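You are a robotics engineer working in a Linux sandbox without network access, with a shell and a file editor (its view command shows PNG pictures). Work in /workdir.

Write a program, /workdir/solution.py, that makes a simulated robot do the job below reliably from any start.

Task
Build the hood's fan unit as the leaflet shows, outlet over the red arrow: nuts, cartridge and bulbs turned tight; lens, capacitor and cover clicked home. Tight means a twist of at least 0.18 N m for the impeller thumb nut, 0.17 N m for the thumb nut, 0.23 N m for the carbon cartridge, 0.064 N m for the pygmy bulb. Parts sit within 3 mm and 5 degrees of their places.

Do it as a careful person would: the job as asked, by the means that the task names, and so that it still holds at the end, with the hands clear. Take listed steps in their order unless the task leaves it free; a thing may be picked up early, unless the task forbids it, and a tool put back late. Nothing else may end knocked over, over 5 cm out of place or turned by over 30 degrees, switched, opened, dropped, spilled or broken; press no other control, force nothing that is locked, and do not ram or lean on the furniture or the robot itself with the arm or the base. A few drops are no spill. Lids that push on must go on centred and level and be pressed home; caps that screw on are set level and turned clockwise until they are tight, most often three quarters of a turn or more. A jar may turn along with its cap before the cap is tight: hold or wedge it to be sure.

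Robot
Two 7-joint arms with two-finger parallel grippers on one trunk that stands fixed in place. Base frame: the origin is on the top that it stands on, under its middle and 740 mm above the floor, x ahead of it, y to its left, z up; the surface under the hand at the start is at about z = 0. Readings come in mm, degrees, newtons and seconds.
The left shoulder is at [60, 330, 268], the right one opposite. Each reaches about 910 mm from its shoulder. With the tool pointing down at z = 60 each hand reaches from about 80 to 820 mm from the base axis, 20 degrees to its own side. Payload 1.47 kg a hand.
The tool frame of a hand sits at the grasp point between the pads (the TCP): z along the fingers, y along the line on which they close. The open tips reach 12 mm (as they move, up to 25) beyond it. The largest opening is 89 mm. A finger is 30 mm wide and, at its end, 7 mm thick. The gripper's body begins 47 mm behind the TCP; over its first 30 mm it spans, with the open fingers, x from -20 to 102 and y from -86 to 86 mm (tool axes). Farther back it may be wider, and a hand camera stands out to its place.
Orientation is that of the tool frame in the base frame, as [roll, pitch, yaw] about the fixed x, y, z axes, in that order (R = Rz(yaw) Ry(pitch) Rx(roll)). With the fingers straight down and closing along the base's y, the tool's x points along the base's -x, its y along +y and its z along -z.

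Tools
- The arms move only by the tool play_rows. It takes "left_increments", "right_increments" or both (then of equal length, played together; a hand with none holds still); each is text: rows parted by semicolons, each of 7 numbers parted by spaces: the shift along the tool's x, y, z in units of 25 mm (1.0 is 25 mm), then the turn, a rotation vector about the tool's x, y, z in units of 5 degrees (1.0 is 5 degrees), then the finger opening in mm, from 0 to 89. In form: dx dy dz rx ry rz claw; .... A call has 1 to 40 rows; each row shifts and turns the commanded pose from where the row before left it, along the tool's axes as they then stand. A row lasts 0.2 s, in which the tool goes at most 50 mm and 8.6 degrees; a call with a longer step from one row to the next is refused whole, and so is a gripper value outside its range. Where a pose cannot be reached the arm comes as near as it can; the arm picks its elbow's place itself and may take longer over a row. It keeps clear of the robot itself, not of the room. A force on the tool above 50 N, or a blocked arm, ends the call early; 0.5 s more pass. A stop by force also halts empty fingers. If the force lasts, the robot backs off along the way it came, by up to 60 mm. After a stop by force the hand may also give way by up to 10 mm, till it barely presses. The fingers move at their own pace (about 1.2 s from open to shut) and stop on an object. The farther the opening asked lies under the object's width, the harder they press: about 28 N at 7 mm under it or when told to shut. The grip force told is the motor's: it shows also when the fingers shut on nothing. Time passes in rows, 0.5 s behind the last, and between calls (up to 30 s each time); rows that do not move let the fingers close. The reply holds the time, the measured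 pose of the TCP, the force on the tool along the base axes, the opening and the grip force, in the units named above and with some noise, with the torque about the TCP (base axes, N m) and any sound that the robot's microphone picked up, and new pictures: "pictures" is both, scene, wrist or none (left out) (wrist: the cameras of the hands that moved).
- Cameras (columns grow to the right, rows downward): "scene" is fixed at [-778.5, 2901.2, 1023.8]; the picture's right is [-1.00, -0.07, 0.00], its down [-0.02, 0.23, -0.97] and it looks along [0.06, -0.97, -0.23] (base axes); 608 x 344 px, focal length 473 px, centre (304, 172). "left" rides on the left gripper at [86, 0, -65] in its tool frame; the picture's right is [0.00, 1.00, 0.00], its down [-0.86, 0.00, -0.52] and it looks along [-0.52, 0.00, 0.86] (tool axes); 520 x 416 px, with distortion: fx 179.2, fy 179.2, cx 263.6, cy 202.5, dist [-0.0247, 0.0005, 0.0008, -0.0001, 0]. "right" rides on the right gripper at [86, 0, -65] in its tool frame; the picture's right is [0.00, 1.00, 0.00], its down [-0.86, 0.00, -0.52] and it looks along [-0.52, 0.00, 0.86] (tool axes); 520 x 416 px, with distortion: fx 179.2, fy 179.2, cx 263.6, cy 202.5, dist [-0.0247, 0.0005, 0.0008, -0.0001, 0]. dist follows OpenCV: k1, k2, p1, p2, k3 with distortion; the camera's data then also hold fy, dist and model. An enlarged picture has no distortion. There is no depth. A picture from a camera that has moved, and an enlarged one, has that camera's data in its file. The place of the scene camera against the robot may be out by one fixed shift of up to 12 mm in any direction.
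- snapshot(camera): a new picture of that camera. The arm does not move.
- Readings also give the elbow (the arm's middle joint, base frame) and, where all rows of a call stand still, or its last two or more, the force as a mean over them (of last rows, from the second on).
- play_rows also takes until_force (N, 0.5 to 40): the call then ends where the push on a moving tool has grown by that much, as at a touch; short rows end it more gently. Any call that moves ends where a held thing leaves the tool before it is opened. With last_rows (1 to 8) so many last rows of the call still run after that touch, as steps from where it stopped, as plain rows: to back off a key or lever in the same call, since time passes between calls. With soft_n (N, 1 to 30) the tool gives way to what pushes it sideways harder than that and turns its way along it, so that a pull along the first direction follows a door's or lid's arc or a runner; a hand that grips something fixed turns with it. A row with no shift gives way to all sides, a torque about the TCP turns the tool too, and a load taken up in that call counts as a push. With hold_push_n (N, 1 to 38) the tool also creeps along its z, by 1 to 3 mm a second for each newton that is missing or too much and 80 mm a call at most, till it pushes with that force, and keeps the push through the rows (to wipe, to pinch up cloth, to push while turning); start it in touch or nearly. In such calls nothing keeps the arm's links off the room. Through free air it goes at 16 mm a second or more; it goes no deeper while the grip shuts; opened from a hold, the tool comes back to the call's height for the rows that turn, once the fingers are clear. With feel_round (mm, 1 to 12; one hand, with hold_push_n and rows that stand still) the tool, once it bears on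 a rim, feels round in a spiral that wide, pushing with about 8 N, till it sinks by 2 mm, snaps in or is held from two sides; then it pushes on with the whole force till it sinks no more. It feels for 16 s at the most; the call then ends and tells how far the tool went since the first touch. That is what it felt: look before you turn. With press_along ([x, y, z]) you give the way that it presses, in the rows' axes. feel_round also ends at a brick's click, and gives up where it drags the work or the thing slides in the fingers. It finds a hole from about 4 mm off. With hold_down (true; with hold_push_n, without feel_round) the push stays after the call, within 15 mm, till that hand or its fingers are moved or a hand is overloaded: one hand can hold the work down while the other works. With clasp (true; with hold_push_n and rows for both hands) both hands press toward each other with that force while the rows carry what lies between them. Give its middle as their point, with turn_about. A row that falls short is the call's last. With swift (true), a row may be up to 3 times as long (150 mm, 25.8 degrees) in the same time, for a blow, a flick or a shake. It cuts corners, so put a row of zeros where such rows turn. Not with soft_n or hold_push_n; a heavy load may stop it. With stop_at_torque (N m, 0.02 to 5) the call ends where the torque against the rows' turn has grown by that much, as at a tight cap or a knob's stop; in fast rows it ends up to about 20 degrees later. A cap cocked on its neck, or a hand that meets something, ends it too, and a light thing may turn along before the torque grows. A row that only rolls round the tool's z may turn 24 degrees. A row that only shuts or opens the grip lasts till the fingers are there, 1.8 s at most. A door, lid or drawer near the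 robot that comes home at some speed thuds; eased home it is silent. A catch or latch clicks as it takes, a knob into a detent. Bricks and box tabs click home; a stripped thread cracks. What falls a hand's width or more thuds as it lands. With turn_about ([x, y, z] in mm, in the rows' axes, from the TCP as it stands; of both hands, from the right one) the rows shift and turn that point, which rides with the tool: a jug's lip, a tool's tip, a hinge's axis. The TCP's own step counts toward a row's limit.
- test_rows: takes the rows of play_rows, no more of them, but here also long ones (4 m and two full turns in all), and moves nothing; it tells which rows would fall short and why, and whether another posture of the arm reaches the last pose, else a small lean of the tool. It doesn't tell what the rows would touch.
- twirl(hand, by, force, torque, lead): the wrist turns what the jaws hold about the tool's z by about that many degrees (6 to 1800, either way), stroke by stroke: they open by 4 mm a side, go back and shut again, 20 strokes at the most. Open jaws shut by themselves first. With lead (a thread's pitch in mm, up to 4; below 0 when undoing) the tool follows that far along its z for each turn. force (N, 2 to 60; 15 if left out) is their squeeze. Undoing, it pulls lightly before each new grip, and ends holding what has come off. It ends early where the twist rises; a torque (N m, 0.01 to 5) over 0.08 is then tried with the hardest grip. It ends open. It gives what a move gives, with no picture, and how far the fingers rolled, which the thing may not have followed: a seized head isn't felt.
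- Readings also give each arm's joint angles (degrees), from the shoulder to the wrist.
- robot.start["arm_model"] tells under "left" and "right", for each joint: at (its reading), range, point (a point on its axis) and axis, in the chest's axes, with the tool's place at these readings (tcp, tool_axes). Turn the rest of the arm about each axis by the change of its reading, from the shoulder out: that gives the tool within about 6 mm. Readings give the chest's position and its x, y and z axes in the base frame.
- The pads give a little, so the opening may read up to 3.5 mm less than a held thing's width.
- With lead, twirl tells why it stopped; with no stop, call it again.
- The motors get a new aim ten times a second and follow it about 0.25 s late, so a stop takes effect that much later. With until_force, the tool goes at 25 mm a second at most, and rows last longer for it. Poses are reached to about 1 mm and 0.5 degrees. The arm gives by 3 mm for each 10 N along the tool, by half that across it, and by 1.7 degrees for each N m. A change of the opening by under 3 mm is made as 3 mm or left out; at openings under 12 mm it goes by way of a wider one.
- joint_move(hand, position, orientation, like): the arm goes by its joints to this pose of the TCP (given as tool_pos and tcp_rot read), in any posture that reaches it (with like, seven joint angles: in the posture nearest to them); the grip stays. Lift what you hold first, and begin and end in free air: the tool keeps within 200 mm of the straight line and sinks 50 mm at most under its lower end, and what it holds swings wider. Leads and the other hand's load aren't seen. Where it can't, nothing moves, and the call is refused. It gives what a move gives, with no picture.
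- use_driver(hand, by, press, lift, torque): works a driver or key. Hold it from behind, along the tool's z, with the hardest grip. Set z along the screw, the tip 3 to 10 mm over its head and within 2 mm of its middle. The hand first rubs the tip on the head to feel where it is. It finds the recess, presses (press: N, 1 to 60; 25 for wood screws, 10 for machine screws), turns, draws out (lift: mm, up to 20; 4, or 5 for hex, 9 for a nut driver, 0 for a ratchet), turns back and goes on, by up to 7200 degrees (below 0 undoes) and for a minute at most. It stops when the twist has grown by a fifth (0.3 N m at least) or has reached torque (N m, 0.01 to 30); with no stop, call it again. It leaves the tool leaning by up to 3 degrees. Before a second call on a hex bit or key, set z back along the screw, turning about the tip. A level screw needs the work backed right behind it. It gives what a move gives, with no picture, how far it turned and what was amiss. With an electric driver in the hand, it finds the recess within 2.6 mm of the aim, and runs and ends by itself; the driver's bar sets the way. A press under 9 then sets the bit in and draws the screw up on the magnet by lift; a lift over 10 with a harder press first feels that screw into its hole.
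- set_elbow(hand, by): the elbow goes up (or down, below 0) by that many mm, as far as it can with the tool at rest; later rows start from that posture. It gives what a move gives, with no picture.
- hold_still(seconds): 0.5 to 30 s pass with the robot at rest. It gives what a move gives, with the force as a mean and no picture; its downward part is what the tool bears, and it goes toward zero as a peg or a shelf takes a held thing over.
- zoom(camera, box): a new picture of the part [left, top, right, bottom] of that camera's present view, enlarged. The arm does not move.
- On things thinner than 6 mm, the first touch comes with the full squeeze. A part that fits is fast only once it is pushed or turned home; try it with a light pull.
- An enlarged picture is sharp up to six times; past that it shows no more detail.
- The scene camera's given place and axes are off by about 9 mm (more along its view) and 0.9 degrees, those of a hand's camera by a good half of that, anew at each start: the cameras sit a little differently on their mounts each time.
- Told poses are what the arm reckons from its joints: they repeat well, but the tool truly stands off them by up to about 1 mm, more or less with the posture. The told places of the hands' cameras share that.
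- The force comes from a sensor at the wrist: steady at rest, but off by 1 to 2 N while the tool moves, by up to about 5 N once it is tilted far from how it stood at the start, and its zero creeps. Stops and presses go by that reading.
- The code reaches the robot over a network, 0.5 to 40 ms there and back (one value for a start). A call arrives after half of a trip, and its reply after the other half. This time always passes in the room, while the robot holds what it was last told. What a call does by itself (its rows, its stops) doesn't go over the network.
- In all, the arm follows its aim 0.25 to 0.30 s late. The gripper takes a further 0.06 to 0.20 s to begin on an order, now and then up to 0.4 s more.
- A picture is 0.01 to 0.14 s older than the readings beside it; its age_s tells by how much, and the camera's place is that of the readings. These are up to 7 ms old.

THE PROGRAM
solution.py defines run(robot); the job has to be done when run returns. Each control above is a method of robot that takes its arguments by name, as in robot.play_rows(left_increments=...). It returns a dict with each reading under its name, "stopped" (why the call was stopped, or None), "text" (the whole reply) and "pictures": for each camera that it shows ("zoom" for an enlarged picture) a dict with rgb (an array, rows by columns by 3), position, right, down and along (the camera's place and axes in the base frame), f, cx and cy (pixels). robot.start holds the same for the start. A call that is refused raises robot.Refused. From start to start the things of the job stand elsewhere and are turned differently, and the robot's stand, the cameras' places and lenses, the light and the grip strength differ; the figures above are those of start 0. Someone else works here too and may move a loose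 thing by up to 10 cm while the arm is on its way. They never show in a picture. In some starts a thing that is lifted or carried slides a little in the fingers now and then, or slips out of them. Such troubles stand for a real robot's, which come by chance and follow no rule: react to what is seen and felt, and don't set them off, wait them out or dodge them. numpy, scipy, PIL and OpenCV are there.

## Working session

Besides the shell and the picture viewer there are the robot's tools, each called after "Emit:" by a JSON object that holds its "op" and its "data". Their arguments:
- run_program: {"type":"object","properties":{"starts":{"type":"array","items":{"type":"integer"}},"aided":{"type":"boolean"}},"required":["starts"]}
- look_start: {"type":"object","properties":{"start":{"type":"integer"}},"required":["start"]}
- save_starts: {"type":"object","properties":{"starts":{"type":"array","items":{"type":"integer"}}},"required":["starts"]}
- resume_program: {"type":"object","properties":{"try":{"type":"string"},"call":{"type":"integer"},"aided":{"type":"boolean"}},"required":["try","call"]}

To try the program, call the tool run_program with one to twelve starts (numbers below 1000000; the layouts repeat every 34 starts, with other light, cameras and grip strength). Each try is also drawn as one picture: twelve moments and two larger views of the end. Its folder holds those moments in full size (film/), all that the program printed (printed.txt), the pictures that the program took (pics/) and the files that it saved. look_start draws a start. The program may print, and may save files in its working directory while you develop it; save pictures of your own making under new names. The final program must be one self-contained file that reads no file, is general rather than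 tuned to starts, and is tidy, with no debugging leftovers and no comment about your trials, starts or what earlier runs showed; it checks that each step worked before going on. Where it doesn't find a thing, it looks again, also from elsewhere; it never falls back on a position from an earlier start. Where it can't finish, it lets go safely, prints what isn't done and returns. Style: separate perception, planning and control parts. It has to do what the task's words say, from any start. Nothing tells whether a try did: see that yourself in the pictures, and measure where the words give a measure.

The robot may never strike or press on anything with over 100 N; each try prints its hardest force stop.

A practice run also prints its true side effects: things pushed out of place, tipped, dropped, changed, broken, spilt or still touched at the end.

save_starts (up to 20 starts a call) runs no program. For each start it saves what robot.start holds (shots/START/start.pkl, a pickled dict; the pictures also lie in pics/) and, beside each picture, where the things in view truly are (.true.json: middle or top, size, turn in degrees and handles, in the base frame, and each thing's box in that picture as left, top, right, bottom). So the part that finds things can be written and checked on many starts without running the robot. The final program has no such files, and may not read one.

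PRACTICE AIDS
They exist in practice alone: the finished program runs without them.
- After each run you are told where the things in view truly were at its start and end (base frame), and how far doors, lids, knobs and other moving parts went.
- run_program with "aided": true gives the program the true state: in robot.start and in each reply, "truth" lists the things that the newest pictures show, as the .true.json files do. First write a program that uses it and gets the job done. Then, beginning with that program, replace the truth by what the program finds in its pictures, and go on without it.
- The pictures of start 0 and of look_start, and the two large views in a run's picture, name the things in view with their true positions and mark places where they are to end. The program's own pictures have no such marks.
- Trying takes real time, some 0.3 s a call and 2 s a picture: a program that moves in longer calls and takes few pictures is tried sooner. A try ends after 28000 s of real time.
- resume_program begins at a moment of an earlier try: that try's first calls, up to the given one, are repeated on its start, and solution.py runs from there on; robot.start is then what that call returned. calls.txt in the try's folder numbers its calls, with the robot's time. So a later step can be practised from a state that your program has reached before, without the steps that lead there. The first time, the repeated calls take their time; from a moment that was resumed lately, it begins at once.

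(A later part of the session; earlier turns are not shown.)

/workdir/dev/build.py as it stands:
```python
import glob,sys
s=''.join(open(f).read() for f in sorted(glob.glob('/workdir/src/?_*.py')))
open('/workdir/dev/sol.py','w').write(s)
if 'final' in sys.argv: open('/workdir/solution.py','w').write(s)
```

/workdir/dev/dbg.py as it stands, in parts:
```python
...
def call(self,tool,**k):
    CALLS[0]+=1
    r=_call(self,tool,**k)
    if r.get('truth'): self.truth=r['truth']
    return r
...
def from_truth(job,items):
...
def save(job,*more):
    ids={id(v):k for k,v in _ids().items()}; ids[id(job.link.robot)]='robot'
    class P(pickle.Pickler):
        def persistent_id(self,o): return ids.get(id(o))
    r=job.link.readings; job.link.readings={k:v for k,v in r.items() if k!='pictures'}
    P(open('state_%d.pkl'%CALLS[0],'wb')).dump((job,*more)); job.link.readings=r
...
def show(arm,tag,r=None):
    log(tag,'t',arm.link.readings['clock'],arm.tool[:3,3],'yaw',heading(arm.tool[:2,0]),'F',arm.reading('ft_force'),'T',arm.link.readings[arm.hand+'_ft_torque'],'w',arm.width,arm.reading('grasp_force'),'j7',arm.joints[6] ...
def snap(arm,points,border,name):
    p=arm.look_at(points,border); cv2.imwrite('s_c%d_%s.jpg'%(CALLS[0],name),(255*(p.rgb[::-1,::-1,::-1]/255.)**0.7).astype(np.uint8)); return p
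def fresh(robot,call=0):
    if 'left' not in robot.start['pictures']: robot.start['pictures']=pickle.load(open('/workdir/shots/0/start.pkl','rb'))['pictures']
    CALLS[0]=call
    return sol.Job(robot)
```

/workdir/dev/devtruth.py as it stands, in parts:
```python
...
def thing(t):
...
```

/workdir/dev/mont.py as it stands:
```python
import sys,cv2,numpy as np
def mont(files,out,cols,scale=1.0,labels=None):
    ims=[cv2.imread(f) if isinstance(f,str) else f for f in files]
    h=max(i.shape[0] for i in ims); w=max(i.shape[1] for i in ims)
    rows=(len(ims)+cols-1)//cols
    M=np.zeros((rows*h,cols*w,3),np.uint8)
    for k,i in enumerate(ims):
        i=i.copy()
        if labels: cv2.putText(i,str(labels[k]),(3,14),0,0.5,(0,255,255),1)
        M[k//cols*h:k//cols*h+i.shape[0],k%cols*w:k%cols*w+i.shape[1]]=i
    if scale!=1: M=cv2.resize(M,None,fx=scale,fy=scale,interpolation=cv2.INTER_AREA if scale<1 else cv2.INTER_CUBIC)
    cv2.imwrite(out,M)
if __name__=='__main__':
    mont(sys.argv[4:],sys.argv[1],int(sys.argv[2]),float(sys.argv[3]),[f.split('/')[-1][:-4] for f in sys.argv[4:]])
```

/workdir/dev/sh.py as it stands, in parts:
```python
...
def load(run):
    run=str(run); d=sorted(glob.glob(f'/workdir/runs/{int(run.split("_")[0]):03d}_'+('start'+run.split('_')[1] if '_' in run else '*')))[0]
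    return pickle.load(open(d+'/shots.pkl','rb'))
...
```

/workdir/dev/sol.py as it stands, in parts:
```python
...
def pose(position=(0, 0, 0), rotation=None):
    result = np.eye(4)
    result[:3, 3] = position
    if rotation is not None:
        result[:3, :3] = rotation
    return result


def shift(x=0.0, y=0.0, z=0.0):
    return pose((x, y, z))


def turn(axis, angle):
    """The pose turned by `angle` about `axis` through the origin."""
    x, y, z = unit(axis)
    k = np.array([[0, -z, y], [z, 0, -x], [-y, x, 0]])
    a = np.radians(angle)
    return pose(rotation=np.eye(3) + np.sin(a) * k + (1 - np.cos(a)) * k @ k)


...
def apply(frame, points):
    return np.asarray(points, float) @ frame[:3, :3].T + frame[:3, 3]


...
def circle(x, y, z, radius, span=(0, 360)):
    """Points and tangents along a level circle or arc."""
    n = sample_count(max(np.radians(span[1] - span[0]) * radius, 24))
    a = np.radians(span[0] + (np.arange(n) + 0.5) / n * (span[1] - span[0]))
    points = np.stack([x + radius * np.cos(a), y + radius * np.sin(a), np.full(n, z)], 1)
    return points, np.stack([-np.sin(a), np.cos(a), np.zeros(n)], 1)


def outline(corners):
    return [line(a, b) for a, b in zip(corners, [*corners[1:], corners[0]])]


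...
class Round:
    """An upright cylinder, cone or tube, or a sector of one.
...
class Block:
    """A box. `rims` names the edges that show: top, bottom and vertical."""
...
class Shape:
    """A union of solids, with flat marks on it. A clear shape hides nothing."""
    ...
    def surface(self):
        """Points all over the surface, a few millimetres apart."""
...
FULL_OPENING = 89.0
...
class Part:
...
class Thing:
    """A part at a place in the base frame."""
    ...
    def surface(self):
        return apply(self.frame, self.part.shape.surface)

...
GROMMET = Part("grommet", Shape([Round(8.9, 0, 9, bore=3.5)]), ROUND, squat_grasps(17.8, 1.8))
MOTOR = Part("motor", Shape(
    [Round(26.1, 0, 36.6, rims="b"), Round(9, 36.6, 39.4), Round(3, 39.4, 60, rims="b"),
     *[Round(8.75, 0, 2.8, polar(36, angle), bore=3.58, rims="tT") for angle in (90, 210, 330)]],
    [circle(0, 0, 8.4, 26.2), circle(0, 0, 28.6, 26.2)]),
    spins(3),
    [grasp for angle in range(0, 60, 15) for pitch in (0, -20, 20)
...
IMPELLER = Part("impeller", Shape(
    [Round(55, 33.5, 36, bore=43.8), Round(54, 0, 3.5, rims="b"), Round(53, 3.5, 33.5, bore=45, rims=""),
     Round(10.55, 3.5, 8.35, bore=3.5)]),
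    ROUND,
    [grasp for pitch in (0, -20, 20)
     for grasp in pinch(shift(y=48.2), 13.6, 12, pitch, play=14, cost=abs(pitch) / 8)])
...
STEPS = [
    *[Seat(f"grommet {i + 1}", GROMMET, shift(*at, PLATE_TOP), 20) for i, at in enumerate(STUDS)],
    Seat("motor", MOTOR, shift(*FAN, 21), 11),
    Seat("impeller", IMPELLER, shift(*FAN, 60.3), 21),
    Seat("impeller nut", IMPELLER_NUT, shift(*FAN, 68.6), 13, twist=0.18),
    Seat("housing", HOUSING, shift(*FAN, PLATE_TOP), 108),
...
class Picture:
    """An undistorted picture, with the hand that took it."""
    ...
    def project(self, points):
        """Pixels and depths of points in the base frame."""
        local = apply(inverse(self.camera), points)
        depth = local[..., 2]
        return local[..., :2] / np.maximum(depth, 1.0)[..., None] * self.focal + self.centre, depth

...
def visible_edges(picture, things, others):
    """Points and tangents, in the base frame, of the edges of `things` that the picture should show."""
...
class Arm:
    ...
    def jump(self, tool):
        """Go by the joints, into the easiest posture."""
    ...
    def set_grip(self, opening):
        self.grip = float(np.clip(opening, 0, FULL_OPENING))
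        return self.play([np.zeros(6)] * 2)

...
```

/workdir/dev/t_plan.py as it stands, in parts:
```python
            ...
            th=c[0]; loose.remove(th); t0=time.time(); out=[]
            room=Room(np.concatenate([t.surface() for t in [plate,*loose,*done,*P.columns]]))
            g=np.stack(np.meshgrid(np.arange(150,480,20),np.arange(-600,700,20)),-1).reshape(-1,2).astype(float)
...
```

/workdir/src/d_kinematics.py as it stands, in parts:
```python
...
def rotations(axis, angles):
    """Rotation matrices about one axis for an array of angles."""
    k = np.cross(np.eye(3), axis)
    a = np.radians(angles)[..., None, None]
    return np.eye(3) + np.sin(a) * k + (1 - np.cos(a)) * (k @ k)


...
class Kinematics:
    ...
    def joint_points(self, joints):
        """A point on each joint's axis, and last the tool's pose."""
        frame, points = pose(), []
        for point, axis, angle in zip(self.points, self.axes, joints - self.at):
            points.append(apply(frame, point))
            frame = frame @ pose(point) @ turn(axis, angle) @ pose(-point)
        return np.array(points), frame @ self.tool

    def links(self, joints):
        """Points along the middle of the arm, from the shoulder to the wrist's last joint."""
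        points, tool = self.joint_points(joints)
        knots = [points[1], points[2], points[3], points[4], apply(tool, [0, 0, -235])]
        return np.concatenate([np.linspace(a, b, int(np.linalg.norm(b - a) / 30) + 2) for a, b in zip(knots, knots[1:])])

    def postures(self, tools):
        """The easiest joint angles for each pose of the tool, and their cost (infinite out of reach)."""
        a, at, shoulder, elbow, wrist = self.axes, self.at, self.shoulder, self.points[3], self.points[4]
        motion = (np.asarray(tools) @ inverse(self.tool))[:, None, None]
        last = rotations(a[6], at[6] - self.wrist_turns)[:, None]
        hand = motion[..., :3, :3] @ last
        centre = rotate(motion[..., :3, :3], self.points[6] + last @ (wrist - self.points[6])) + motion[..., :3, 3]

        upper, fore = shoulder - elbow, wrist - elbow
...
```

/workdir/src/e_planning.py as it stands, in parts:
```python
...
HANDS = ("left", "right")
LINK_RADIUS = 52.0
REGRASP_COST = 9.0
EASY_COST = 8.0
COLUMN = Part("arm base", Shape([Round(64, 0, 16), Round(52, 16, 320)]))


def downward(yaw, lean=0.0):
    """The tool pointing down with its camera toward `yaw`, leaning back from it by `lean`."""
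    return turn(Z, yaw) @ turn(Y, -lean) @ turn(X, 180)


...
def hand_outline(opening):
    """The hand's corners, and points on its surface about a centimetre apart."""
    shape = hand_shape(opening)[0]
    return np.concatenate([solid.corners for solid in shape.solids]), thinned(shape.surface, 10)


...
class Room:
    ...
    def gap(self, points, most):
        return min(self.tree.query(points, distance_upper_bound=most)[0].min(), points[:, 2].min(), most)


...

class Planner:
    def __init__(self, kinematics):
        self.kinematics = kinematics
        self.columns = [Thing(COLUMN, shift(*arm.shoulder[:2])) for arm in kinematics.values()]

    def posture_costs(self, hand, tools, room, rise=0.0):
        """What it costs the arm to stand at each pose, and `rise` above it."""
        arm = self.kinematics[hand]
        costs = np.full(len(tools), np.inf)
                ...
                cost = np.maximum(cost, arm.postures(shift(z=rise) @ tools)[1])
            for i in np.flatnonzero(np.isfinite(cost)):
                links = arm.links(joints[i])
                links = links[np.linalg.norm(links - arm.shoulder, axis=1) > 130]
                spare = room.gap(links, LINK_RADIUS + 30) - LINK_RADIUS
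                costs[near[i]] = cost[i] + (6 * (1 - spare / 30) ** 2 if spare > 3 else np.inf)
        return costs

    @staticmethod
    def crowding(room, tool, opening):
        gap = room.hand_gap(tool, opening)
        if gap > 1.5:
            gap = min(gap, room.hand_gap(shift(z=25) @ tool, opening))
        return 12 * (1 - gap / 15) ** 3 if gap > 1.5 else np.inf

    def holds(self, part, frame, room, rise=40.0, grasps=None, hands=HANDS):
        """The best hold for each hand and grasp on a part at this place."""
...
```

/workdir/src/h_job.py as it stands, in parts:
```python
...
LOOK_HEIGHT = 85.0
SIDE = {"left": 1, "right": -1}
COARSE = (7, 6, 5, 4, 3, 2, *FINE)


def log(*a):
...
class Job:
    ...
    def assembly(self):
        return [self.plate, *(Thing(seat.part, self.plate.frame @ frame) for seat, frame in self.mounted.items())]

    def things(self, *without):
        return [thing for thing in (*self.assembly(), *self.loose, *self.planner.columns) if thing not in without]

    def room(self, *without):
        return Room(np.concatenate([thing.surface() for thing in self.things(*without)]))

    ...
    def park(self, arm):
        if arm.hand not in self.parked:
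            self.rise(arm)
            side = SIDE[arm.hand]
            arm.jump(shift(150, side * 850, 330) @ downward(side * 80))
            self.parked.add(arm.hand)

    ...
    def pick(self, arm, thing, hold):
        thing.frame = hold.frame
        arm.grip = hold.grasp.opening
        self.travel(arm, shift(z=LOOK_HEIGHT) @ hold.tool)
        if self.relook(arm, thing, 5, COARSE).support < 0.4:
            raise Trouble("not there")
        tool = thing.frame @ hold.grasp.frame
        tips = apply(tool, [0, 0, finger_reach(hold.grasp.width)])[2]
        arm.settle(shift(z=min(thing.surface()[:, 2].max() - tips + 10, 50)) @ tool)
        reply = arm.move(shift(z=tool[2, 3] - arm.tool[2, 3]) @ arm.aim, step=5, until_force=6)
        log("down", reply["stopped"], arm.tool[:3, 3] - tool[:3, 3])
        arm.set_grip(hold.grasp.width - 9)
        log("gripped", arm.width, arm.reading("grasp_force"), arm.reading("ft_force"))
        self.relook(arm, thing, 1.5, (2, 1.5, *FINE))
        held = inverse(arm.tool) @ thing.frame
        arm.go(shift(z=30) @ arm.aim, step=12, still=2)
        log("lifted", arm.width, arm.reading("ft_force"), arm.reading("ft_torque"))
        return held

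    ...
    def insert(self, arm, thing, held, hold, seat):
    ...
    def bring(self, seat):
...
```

View /workdir/v/a.png

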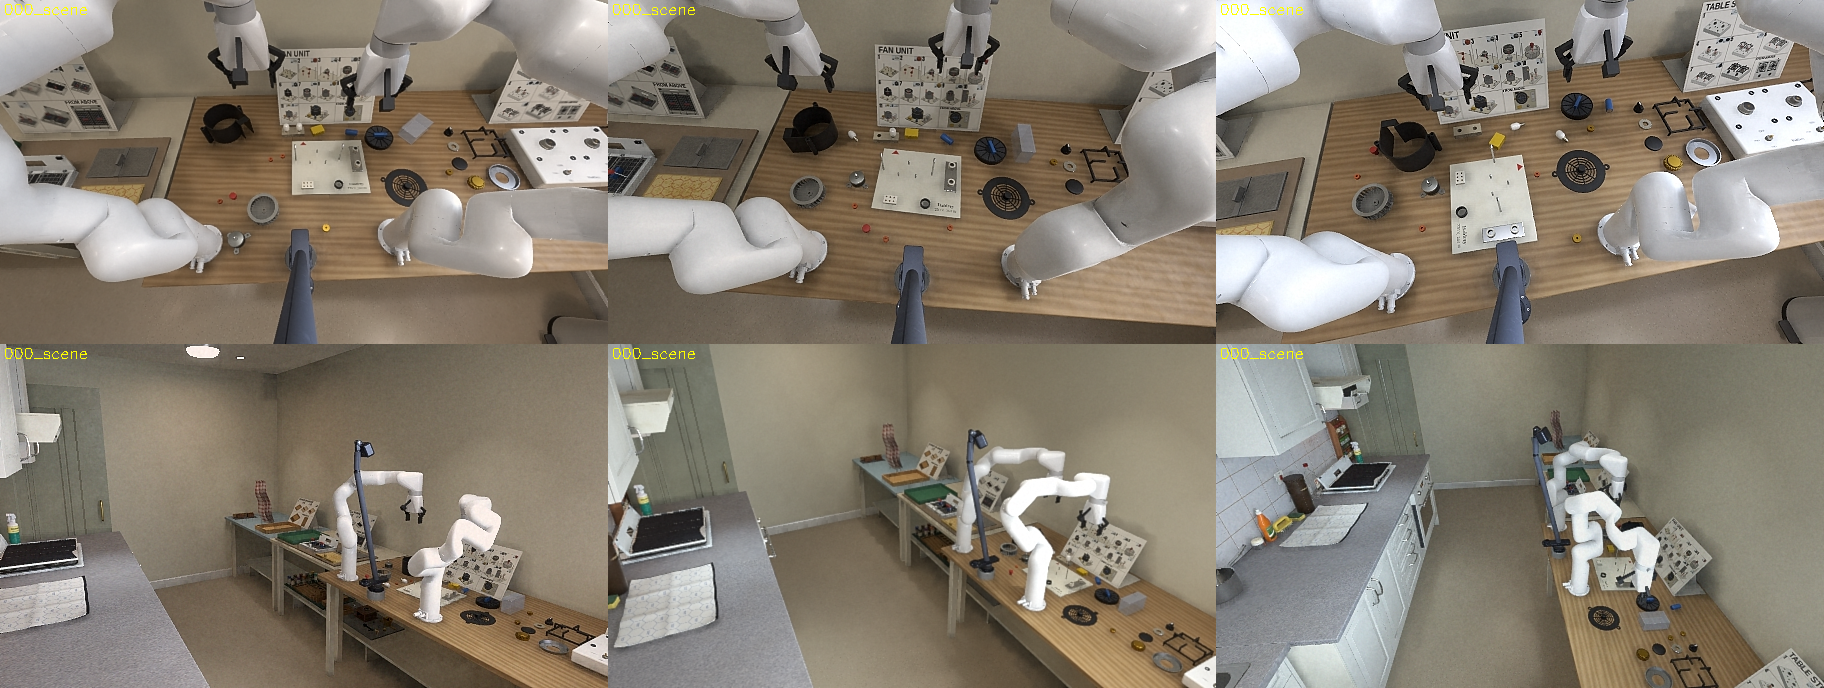

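```bash
cd /workdir/dev; python - <<'E'
import pickle,cv2
from mont import mont
shots,T,start=pickle.load(open('../runs/009_start16/survey.pkl','rb'))
mont([s['rgb'][...,::-1] for s in shots],'../v/a.png',4,0.9,[s['tag']+' %.0f'%s['f'] for s in shots])
E
```

```text
(no output)
```

View /workdir/v/a.png

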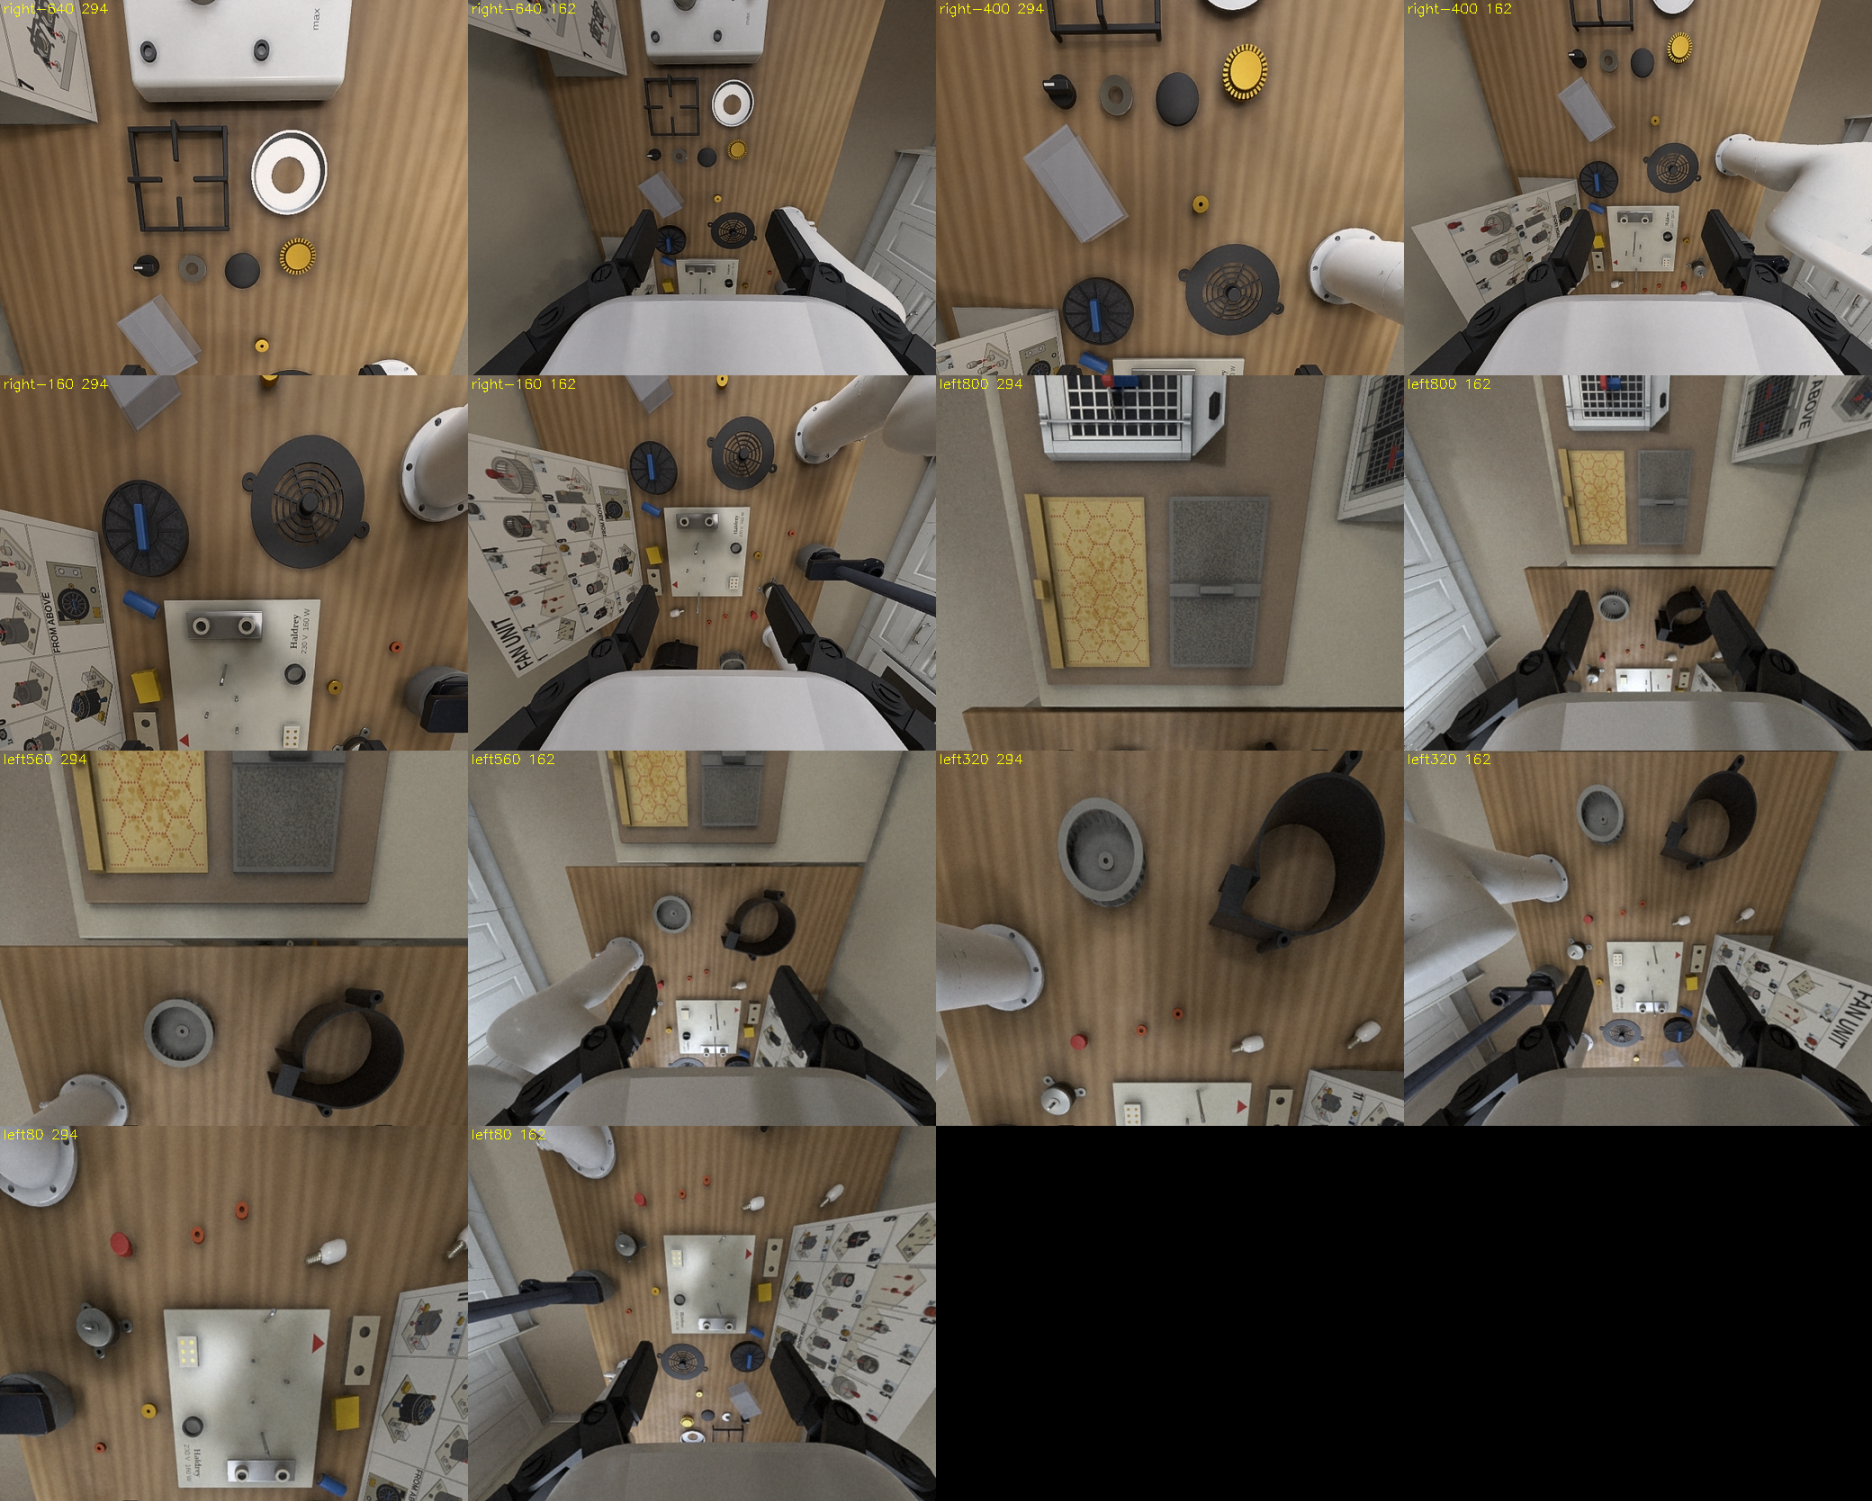

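```bash
cd /workdir/dev; cat > t_over.py <<'E'
import pickle,cv2
from mont import mont
from sol import *
shots,T,start=pickle.load(open('../runs/009_start16/survey.pkl','rb'))
M=pickle.load(open('../runs/009_start16/mount.pkl','rb'))
mast=Shape([Round(48,0,70),Block((150,50),70,110,(-40,0)),Round(15,110,500,(-60,0))],clear=True)
leaf=Shape([Block((1,1),0,1)],outline([(-210,-96,0),(210,-96,0),(210,40,265),(-210,40,265)])+outline([(-210,-96,0),(-210,96,0),(210,96,0),(210,-96,0)]),clear=True)
things=[Thing(Part('m',mast),pose()),Thing(Part('l',leaf),shift(662,-50)@turn(Z,-92))]
ims=[]
for i in (5,13,11,3):
    s=shots[i]; p=Picture(s,M[s['hand']],s['hand'],[])
    im=cv2.resize((255*(p.rgb[...,::-1]/255.)**0.7).astype(np.uint8),None,fx=1.8,fy=1.8,interpolation=cv2.INTER_CUBIC)
    for u,v in p.project(visible_edges(p,things,[])[0])[0]: cv2.circle(im,(int(u*1.8+.9),int(v*1.8+.9)),1,(0,255,0),-1)
    ims.append(im)
mont(ims,'../v/a.png',2)
E
python t_over.py
```

```text
(no output)
```

View /workdir/v/a.png

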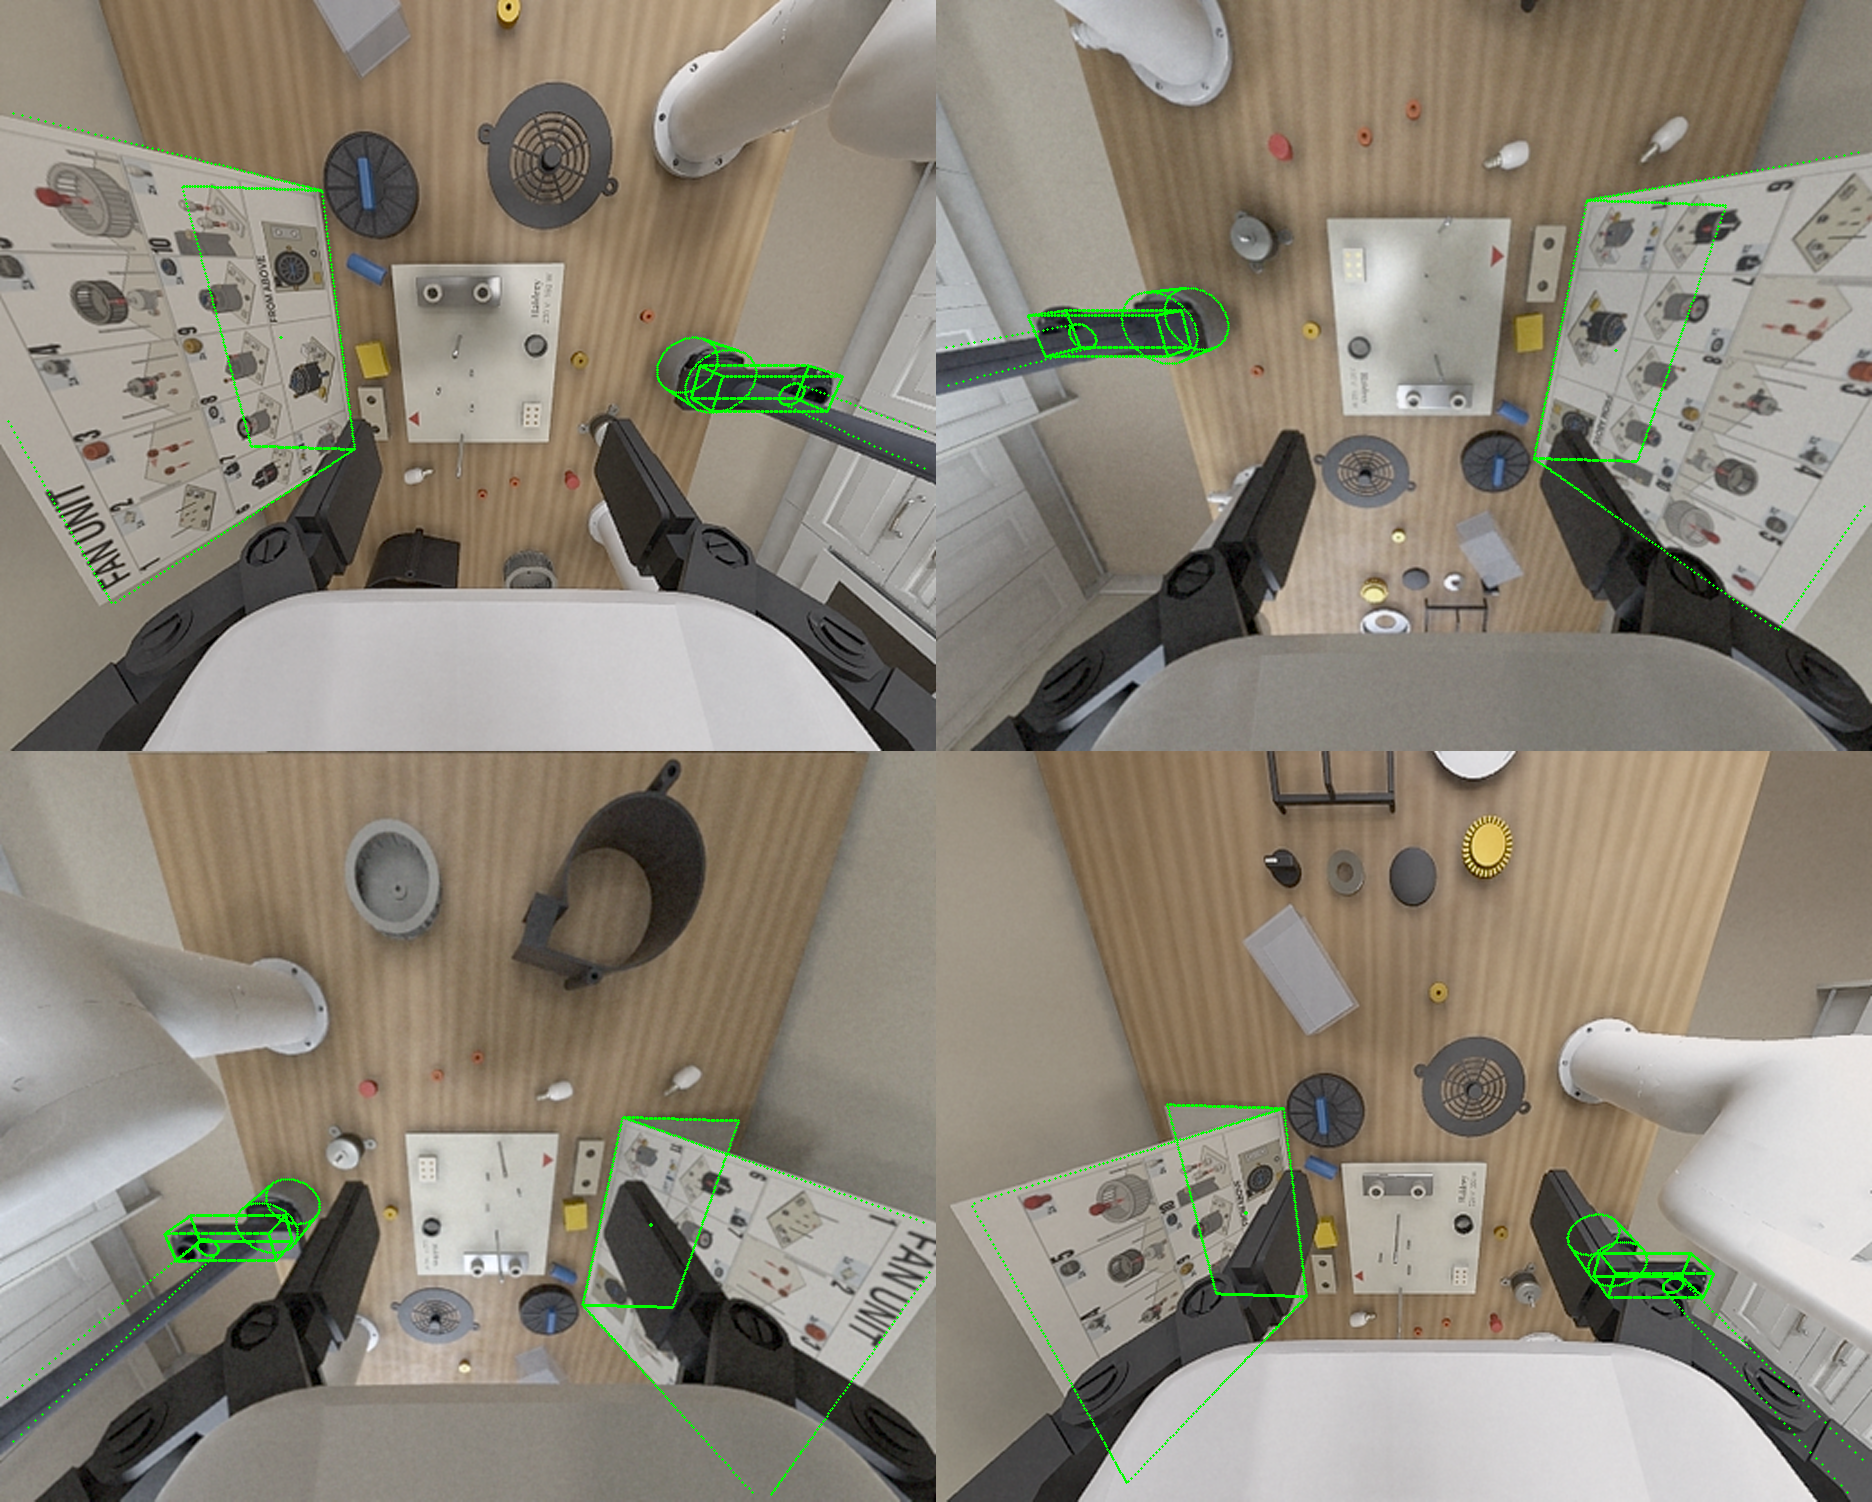

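```bash
cd /workdir; python - <<'E'
s=open('src/d_kinematics.py').read()
a=s.index('    def links('); b=s.index('    def postures(')
s=s[:a]+'''    def links(self, joints):
        """Points along the middle of the upper arm, with the bulge at its shoulder, and of the forearm."""
        def chain(*knots):
            return np.concatenate([np.linspace(a, b, int(np.linalg.norm(b - a) / 30) + 2) for a, b in zip(knots, knots[1:])])

        points, tool = self.joint_points(joints)
        bulge = rotations(self.axes[0], joints[0] - self.at[0]) @ self.axes[1] * np.sign(self.axes[0, 2])
        upper = chain(points[1], points[1] + 75 * bulge, (points[1] + points[2]) / 2 + 60 * bulge, points[2], points[1])
        return upper, chain(points[3], points[4], apply(tool, [0, 0, -235]))

'''+s[b:]
open('src/d_kinematics.py','w').write(s)
s=open('src/e_planning.py').read()
s=s.replace('''COLUMN = Part("arm base", Shape([Round(64, 0, 16), Round(52, 16, 320)]))
''','''SIDE = {"left": 1, "right": -1}
COLUMN = Part("arm base", Shape([Round(64, 0, 16), Round(58, 16, 320)]))
MAST = Part("camera mast", Shape([Round(50, 0, 72), Block((155, 56), 72, 114, (-40, 0)), Round(26, 114, 700, (-50, 0))]))
''')
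a=s.index('class Planner:'); b=s.index('    @staticmethod')
s=s[:a]+'''def parking(hand):
    """Where a hand waits, with the bulge of its shoulder turned away from the work."""
    return shift(-200, SIDE[hand] * 700, 340) @ downward(SIDE[hand] * 125)


class Planner:
    def __init__(self, kinematics):
        self.kinematics = kinematics
        self.fixtures = [Thing(MAST, pose()), *(Thing(COLUMN, shift(*arm.shoulder[:2])) for arm in kinematics.values())]
        self.idle = {}   # the arm that waits while each hand works
        for hand, other in zip(HANDS, HANDS[::-1]):
            arm = kinematics[other]
            self.idle[hand] = cKDTree(np.concatenate(arm.links(arm.postures([parking(other)])[0][0])))

    def spare_room(self, hand, joints, tool, room):
        """How far the arm keeps from the room and from the robot itself."""
        upper, fore = self.kinematics[hand].links(joints)
        gripper = apply(tool, hand_outline(FULL_OPENING)[1][::4])
        return min(room.gap(fore[3:], LINK_RADIUS + 30) - LINK_RADIUS + 8,
                   self.idle[hand].query(fore)[0].min() - 2 * LINK_RADIUS,
                   self.idle[hand].query(gripper)[0].min() - LINK_RADIUS,
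                   cKDTree(upper).query(gripper)[0].min() - LINK_RADIUS, 30)

    def posture_costs(self, hand, tools, room, rise=0.0):
        """What it costs the arm to stand at each pose, and `rise` above it."""
        arm = self.kinematics[hand]
        costs = np.full(len(tools), np.inf)
        near = np.flatnonzero([np.linalg.norm(apply(t, [0, 0, -247]) - arm.shoulder) < 725 for t in tools])
        if len(near):
            tools = np.asarray(tools)[near]
            joints, cost = arm.postures(tools)
            if rise:
                cost = np.maximum(cost, arm.postures(shift(z=rise) @ tools)[1])
            for i in np.flatnonzero(np.isfinite(cost)):
                spare = self.spare_room(hand, joints[i], tools[i], room)
                costs[near[i]] = cost[i] + (8 * (1 - spare / 30) ** 2 if spare > 6 else np.inf)
        return costs

'''+s[b:]
s=s.replace('LINK_RADIUS = 52.0','LINK_RADIUS = 55.0')
open('src/e_planning.py','w').write(s)
s=open('src/h_job.py').read()
s=s.replace('SIDE = {"left": 1, "right": -1}\n','').replace('self.planner.columns','self.planner.fixtures')
s=s.replace('''            side = SIDE[arm.hand]
            arm.jump(shift(150, side * 850, 330) @ downward(side * 80))
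''','''            arm.jump(parking(arm.hand))
''')
s=s.replace('arm.set_grip(hold.grasp.width - 9)','arm.set_grip(hold.grasp.width - (4 if thing.part is GROMMET else 9))')
open('src/h_job.py','w').write(s)
E
sed -i 's/P.columns/P.fixtures/' dev/t_plan.py
python dev/build.py; cat > solution.py <<'E'
import sys; sys.path.insert(0,'/workdir/dev')
from dbg import *
def run(robot):
    shots,T,start=pickle.load(open('/workdir/runs/009_start16/survey.pkl','rb'))
    job=fresh(robot,152)
    from_truth(job,T); job.plate.frame=shift(344.3,-10,0)@turn(Z,-90)
    M=pickle.load(open('/workdir/runs/009_start16/mount.pkl','rb'))
    for h,a in job.arms.items(): a.mount=M[h]; a.aim=a.tool
    job.arms['left'].grip=27
    job.loose=[t for t in job.loose if t.part not in(GROMMET,MOTOR,IMPELLER)]
    for s in STEPS[:5]: job.mounted[s]=s.frame
    seat=STEPS[5]
    arm,th,hold,tool=job.bring(seat); save(job,arm,th,hold,tool)
    imp=job.assembly()[-1].surface()
    show(arm,'set'); snap(arm,imp,0,'a')
    for i in range(3):
        r=job.link.call('twirl',hand=arm.hand,by=360,force=15,torque=0.25,lead=1.0); show(arm,'twirl',r); snap(arm,imp,0,'b')
E
```

```text
(no output)
```

Emit:
{"op": "resume_program", "data": {"try": "009_start16", "call": 152}}

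```text
start 16: the program crashed; ended at 219 s after 3 calls; force stops 0; side effects: none; picture: runs/013_start16/film.png
truly, at the start (base frame, mm): fan plate middle [344.0, -10.0, 60.0], turned -90.0 degrees; rubber grommet middle [336.0, 261.0, 5.0], turned -156.0 degrees; rubber grommet middle [274.0, 233.0, 5.0], turned -170.0 degrees; fan motor middle [119.0, 104.0, 30.0], turned 158.0 degrees; impeller middle [235.0, 472.0, 18.0], turned -174.0 degrees; fan housing middle [484.0, 450.0, 45.0], turned 74.0 degrees; fan guard middle [249.0, -288.0, 11.0], turned -20.0 degrees; impeller thumb nut middle [172.0, 217.0, 14.0], turned 71.0 degrees; thumb nut middle [309.0, -429.0, 9.0], turned -105.0 degrees; thumb nut middle [181.0, -14.0, 9.0], turned 68.0 degrees; carbon cartridge middle [484.0, -255.0, 20.0], turned -90.0 degrees; pygmy bulb middle [453.0, 209.0, 13.0], turned -164.0 degrees; pygmy bulb middle [645.0, 225.0, 13.0], turned -135.0 degrees; lamp lens middle [488.0, -450.0, 25.0], turned -149.0 degrees; capacitor middle [503.0, -153.0, 12.0], turned 151.0 degrees; terminal cover middle [511.0, -17.0, 11.0], turned -81.0 degrees
truly, at the end (base frame, mm): fan plate middle [344.0, -10.0, 60.0], turned -90.0 degrees; rubber grommet middle [408.0, 35.0, 17.0], turned -65.0 degrees; fan motor middle [368.0, 27.0, 51.0], turned 151.0 degrees; impeller middle [372.0, 35.0, 78.0], turned 90.0 degrees; fan housing middle [484.0, 450.0, 45.0], turned 74.0 degrees; fan guard middle [249.0, -288.0, 11.0], turned -20.0 degrees; impeller thumb nut middle [172.0, 217.0, 14.0], turned 71.0 degrees; thumb nut middle [309.0, -429.0, 9.0], turned -105.0 degrees; thumb nut middle [181.0, -14.0, 9.0], turned 68.0 degrees; carbon cartridge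 middle [484.0, -255.0, 20.0], turned -90.0 degrees; pygmy bulb middle [453.0, 209.0, 13.0], turned -164.0 degrees; lamp lens middle [488.0, -450.0, 25.0], turned -149.0 degrees; capacitor middle [503.0, -153.0, 12.0], turned 151.0 degrees; terminal cover middle [511.0, -17.0, 11.0], turned -81.0 degrees; drip dish middle [274.0, -710.0, 7.0], turned -90.0 degrees; large burner crown middle [254.0, -590.0, 11.0], turned -90.0 degrees
[152] == impeller nut right 0 0.0 2.6 True t 210.5
Traceback (most recent call last):
  File "solution.py", line 13, in run
    arm,th,hold,tool=job.bring(seat); save(job,arm,th,hold,tool)
                     ~~~~~~~~~^^^^^^
  File "/workdir/dev/sol.py", line 1235, in bring
    held = self.pick(arm, thing, pick)
  File "/workdir/dev/sol.py", line 1159, in pick
    self.travel(arm, shift(z=LOOK_HEIGHT) @ hold.tool)
    ~~~~~~~~~~~^^^^^^^^^^^^^^^^^^^^^^^^^^^^^^^^^^^^^^^
  File "/workdir/dev/sol.py", line 1118, in travel
    arm.jump(above[np.argmax(costs < costs.min() + 3)])
    ~~~~~~~~^^^^^^^^^^^^^^^^^^^^^^^^^^^^^^^^^^^^^^^^^^^
  File "/workdir/dev/sol.py", line 1012, in jump
    reply = self.link.call("joint_move", hand=self.hand, position=tool[:3, 3].tolist(),
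  File "/workdir/dev/dbg.py", line 26, in call
    r=_call(self,tool,**k)
  File "/workdir/dev/sol.py", line 911, in call
    raise Trouble(f"{tool} was refused: {refusal}") from None
sol.Trouble: joint_move was refused: it found no way there; nothing moved
```

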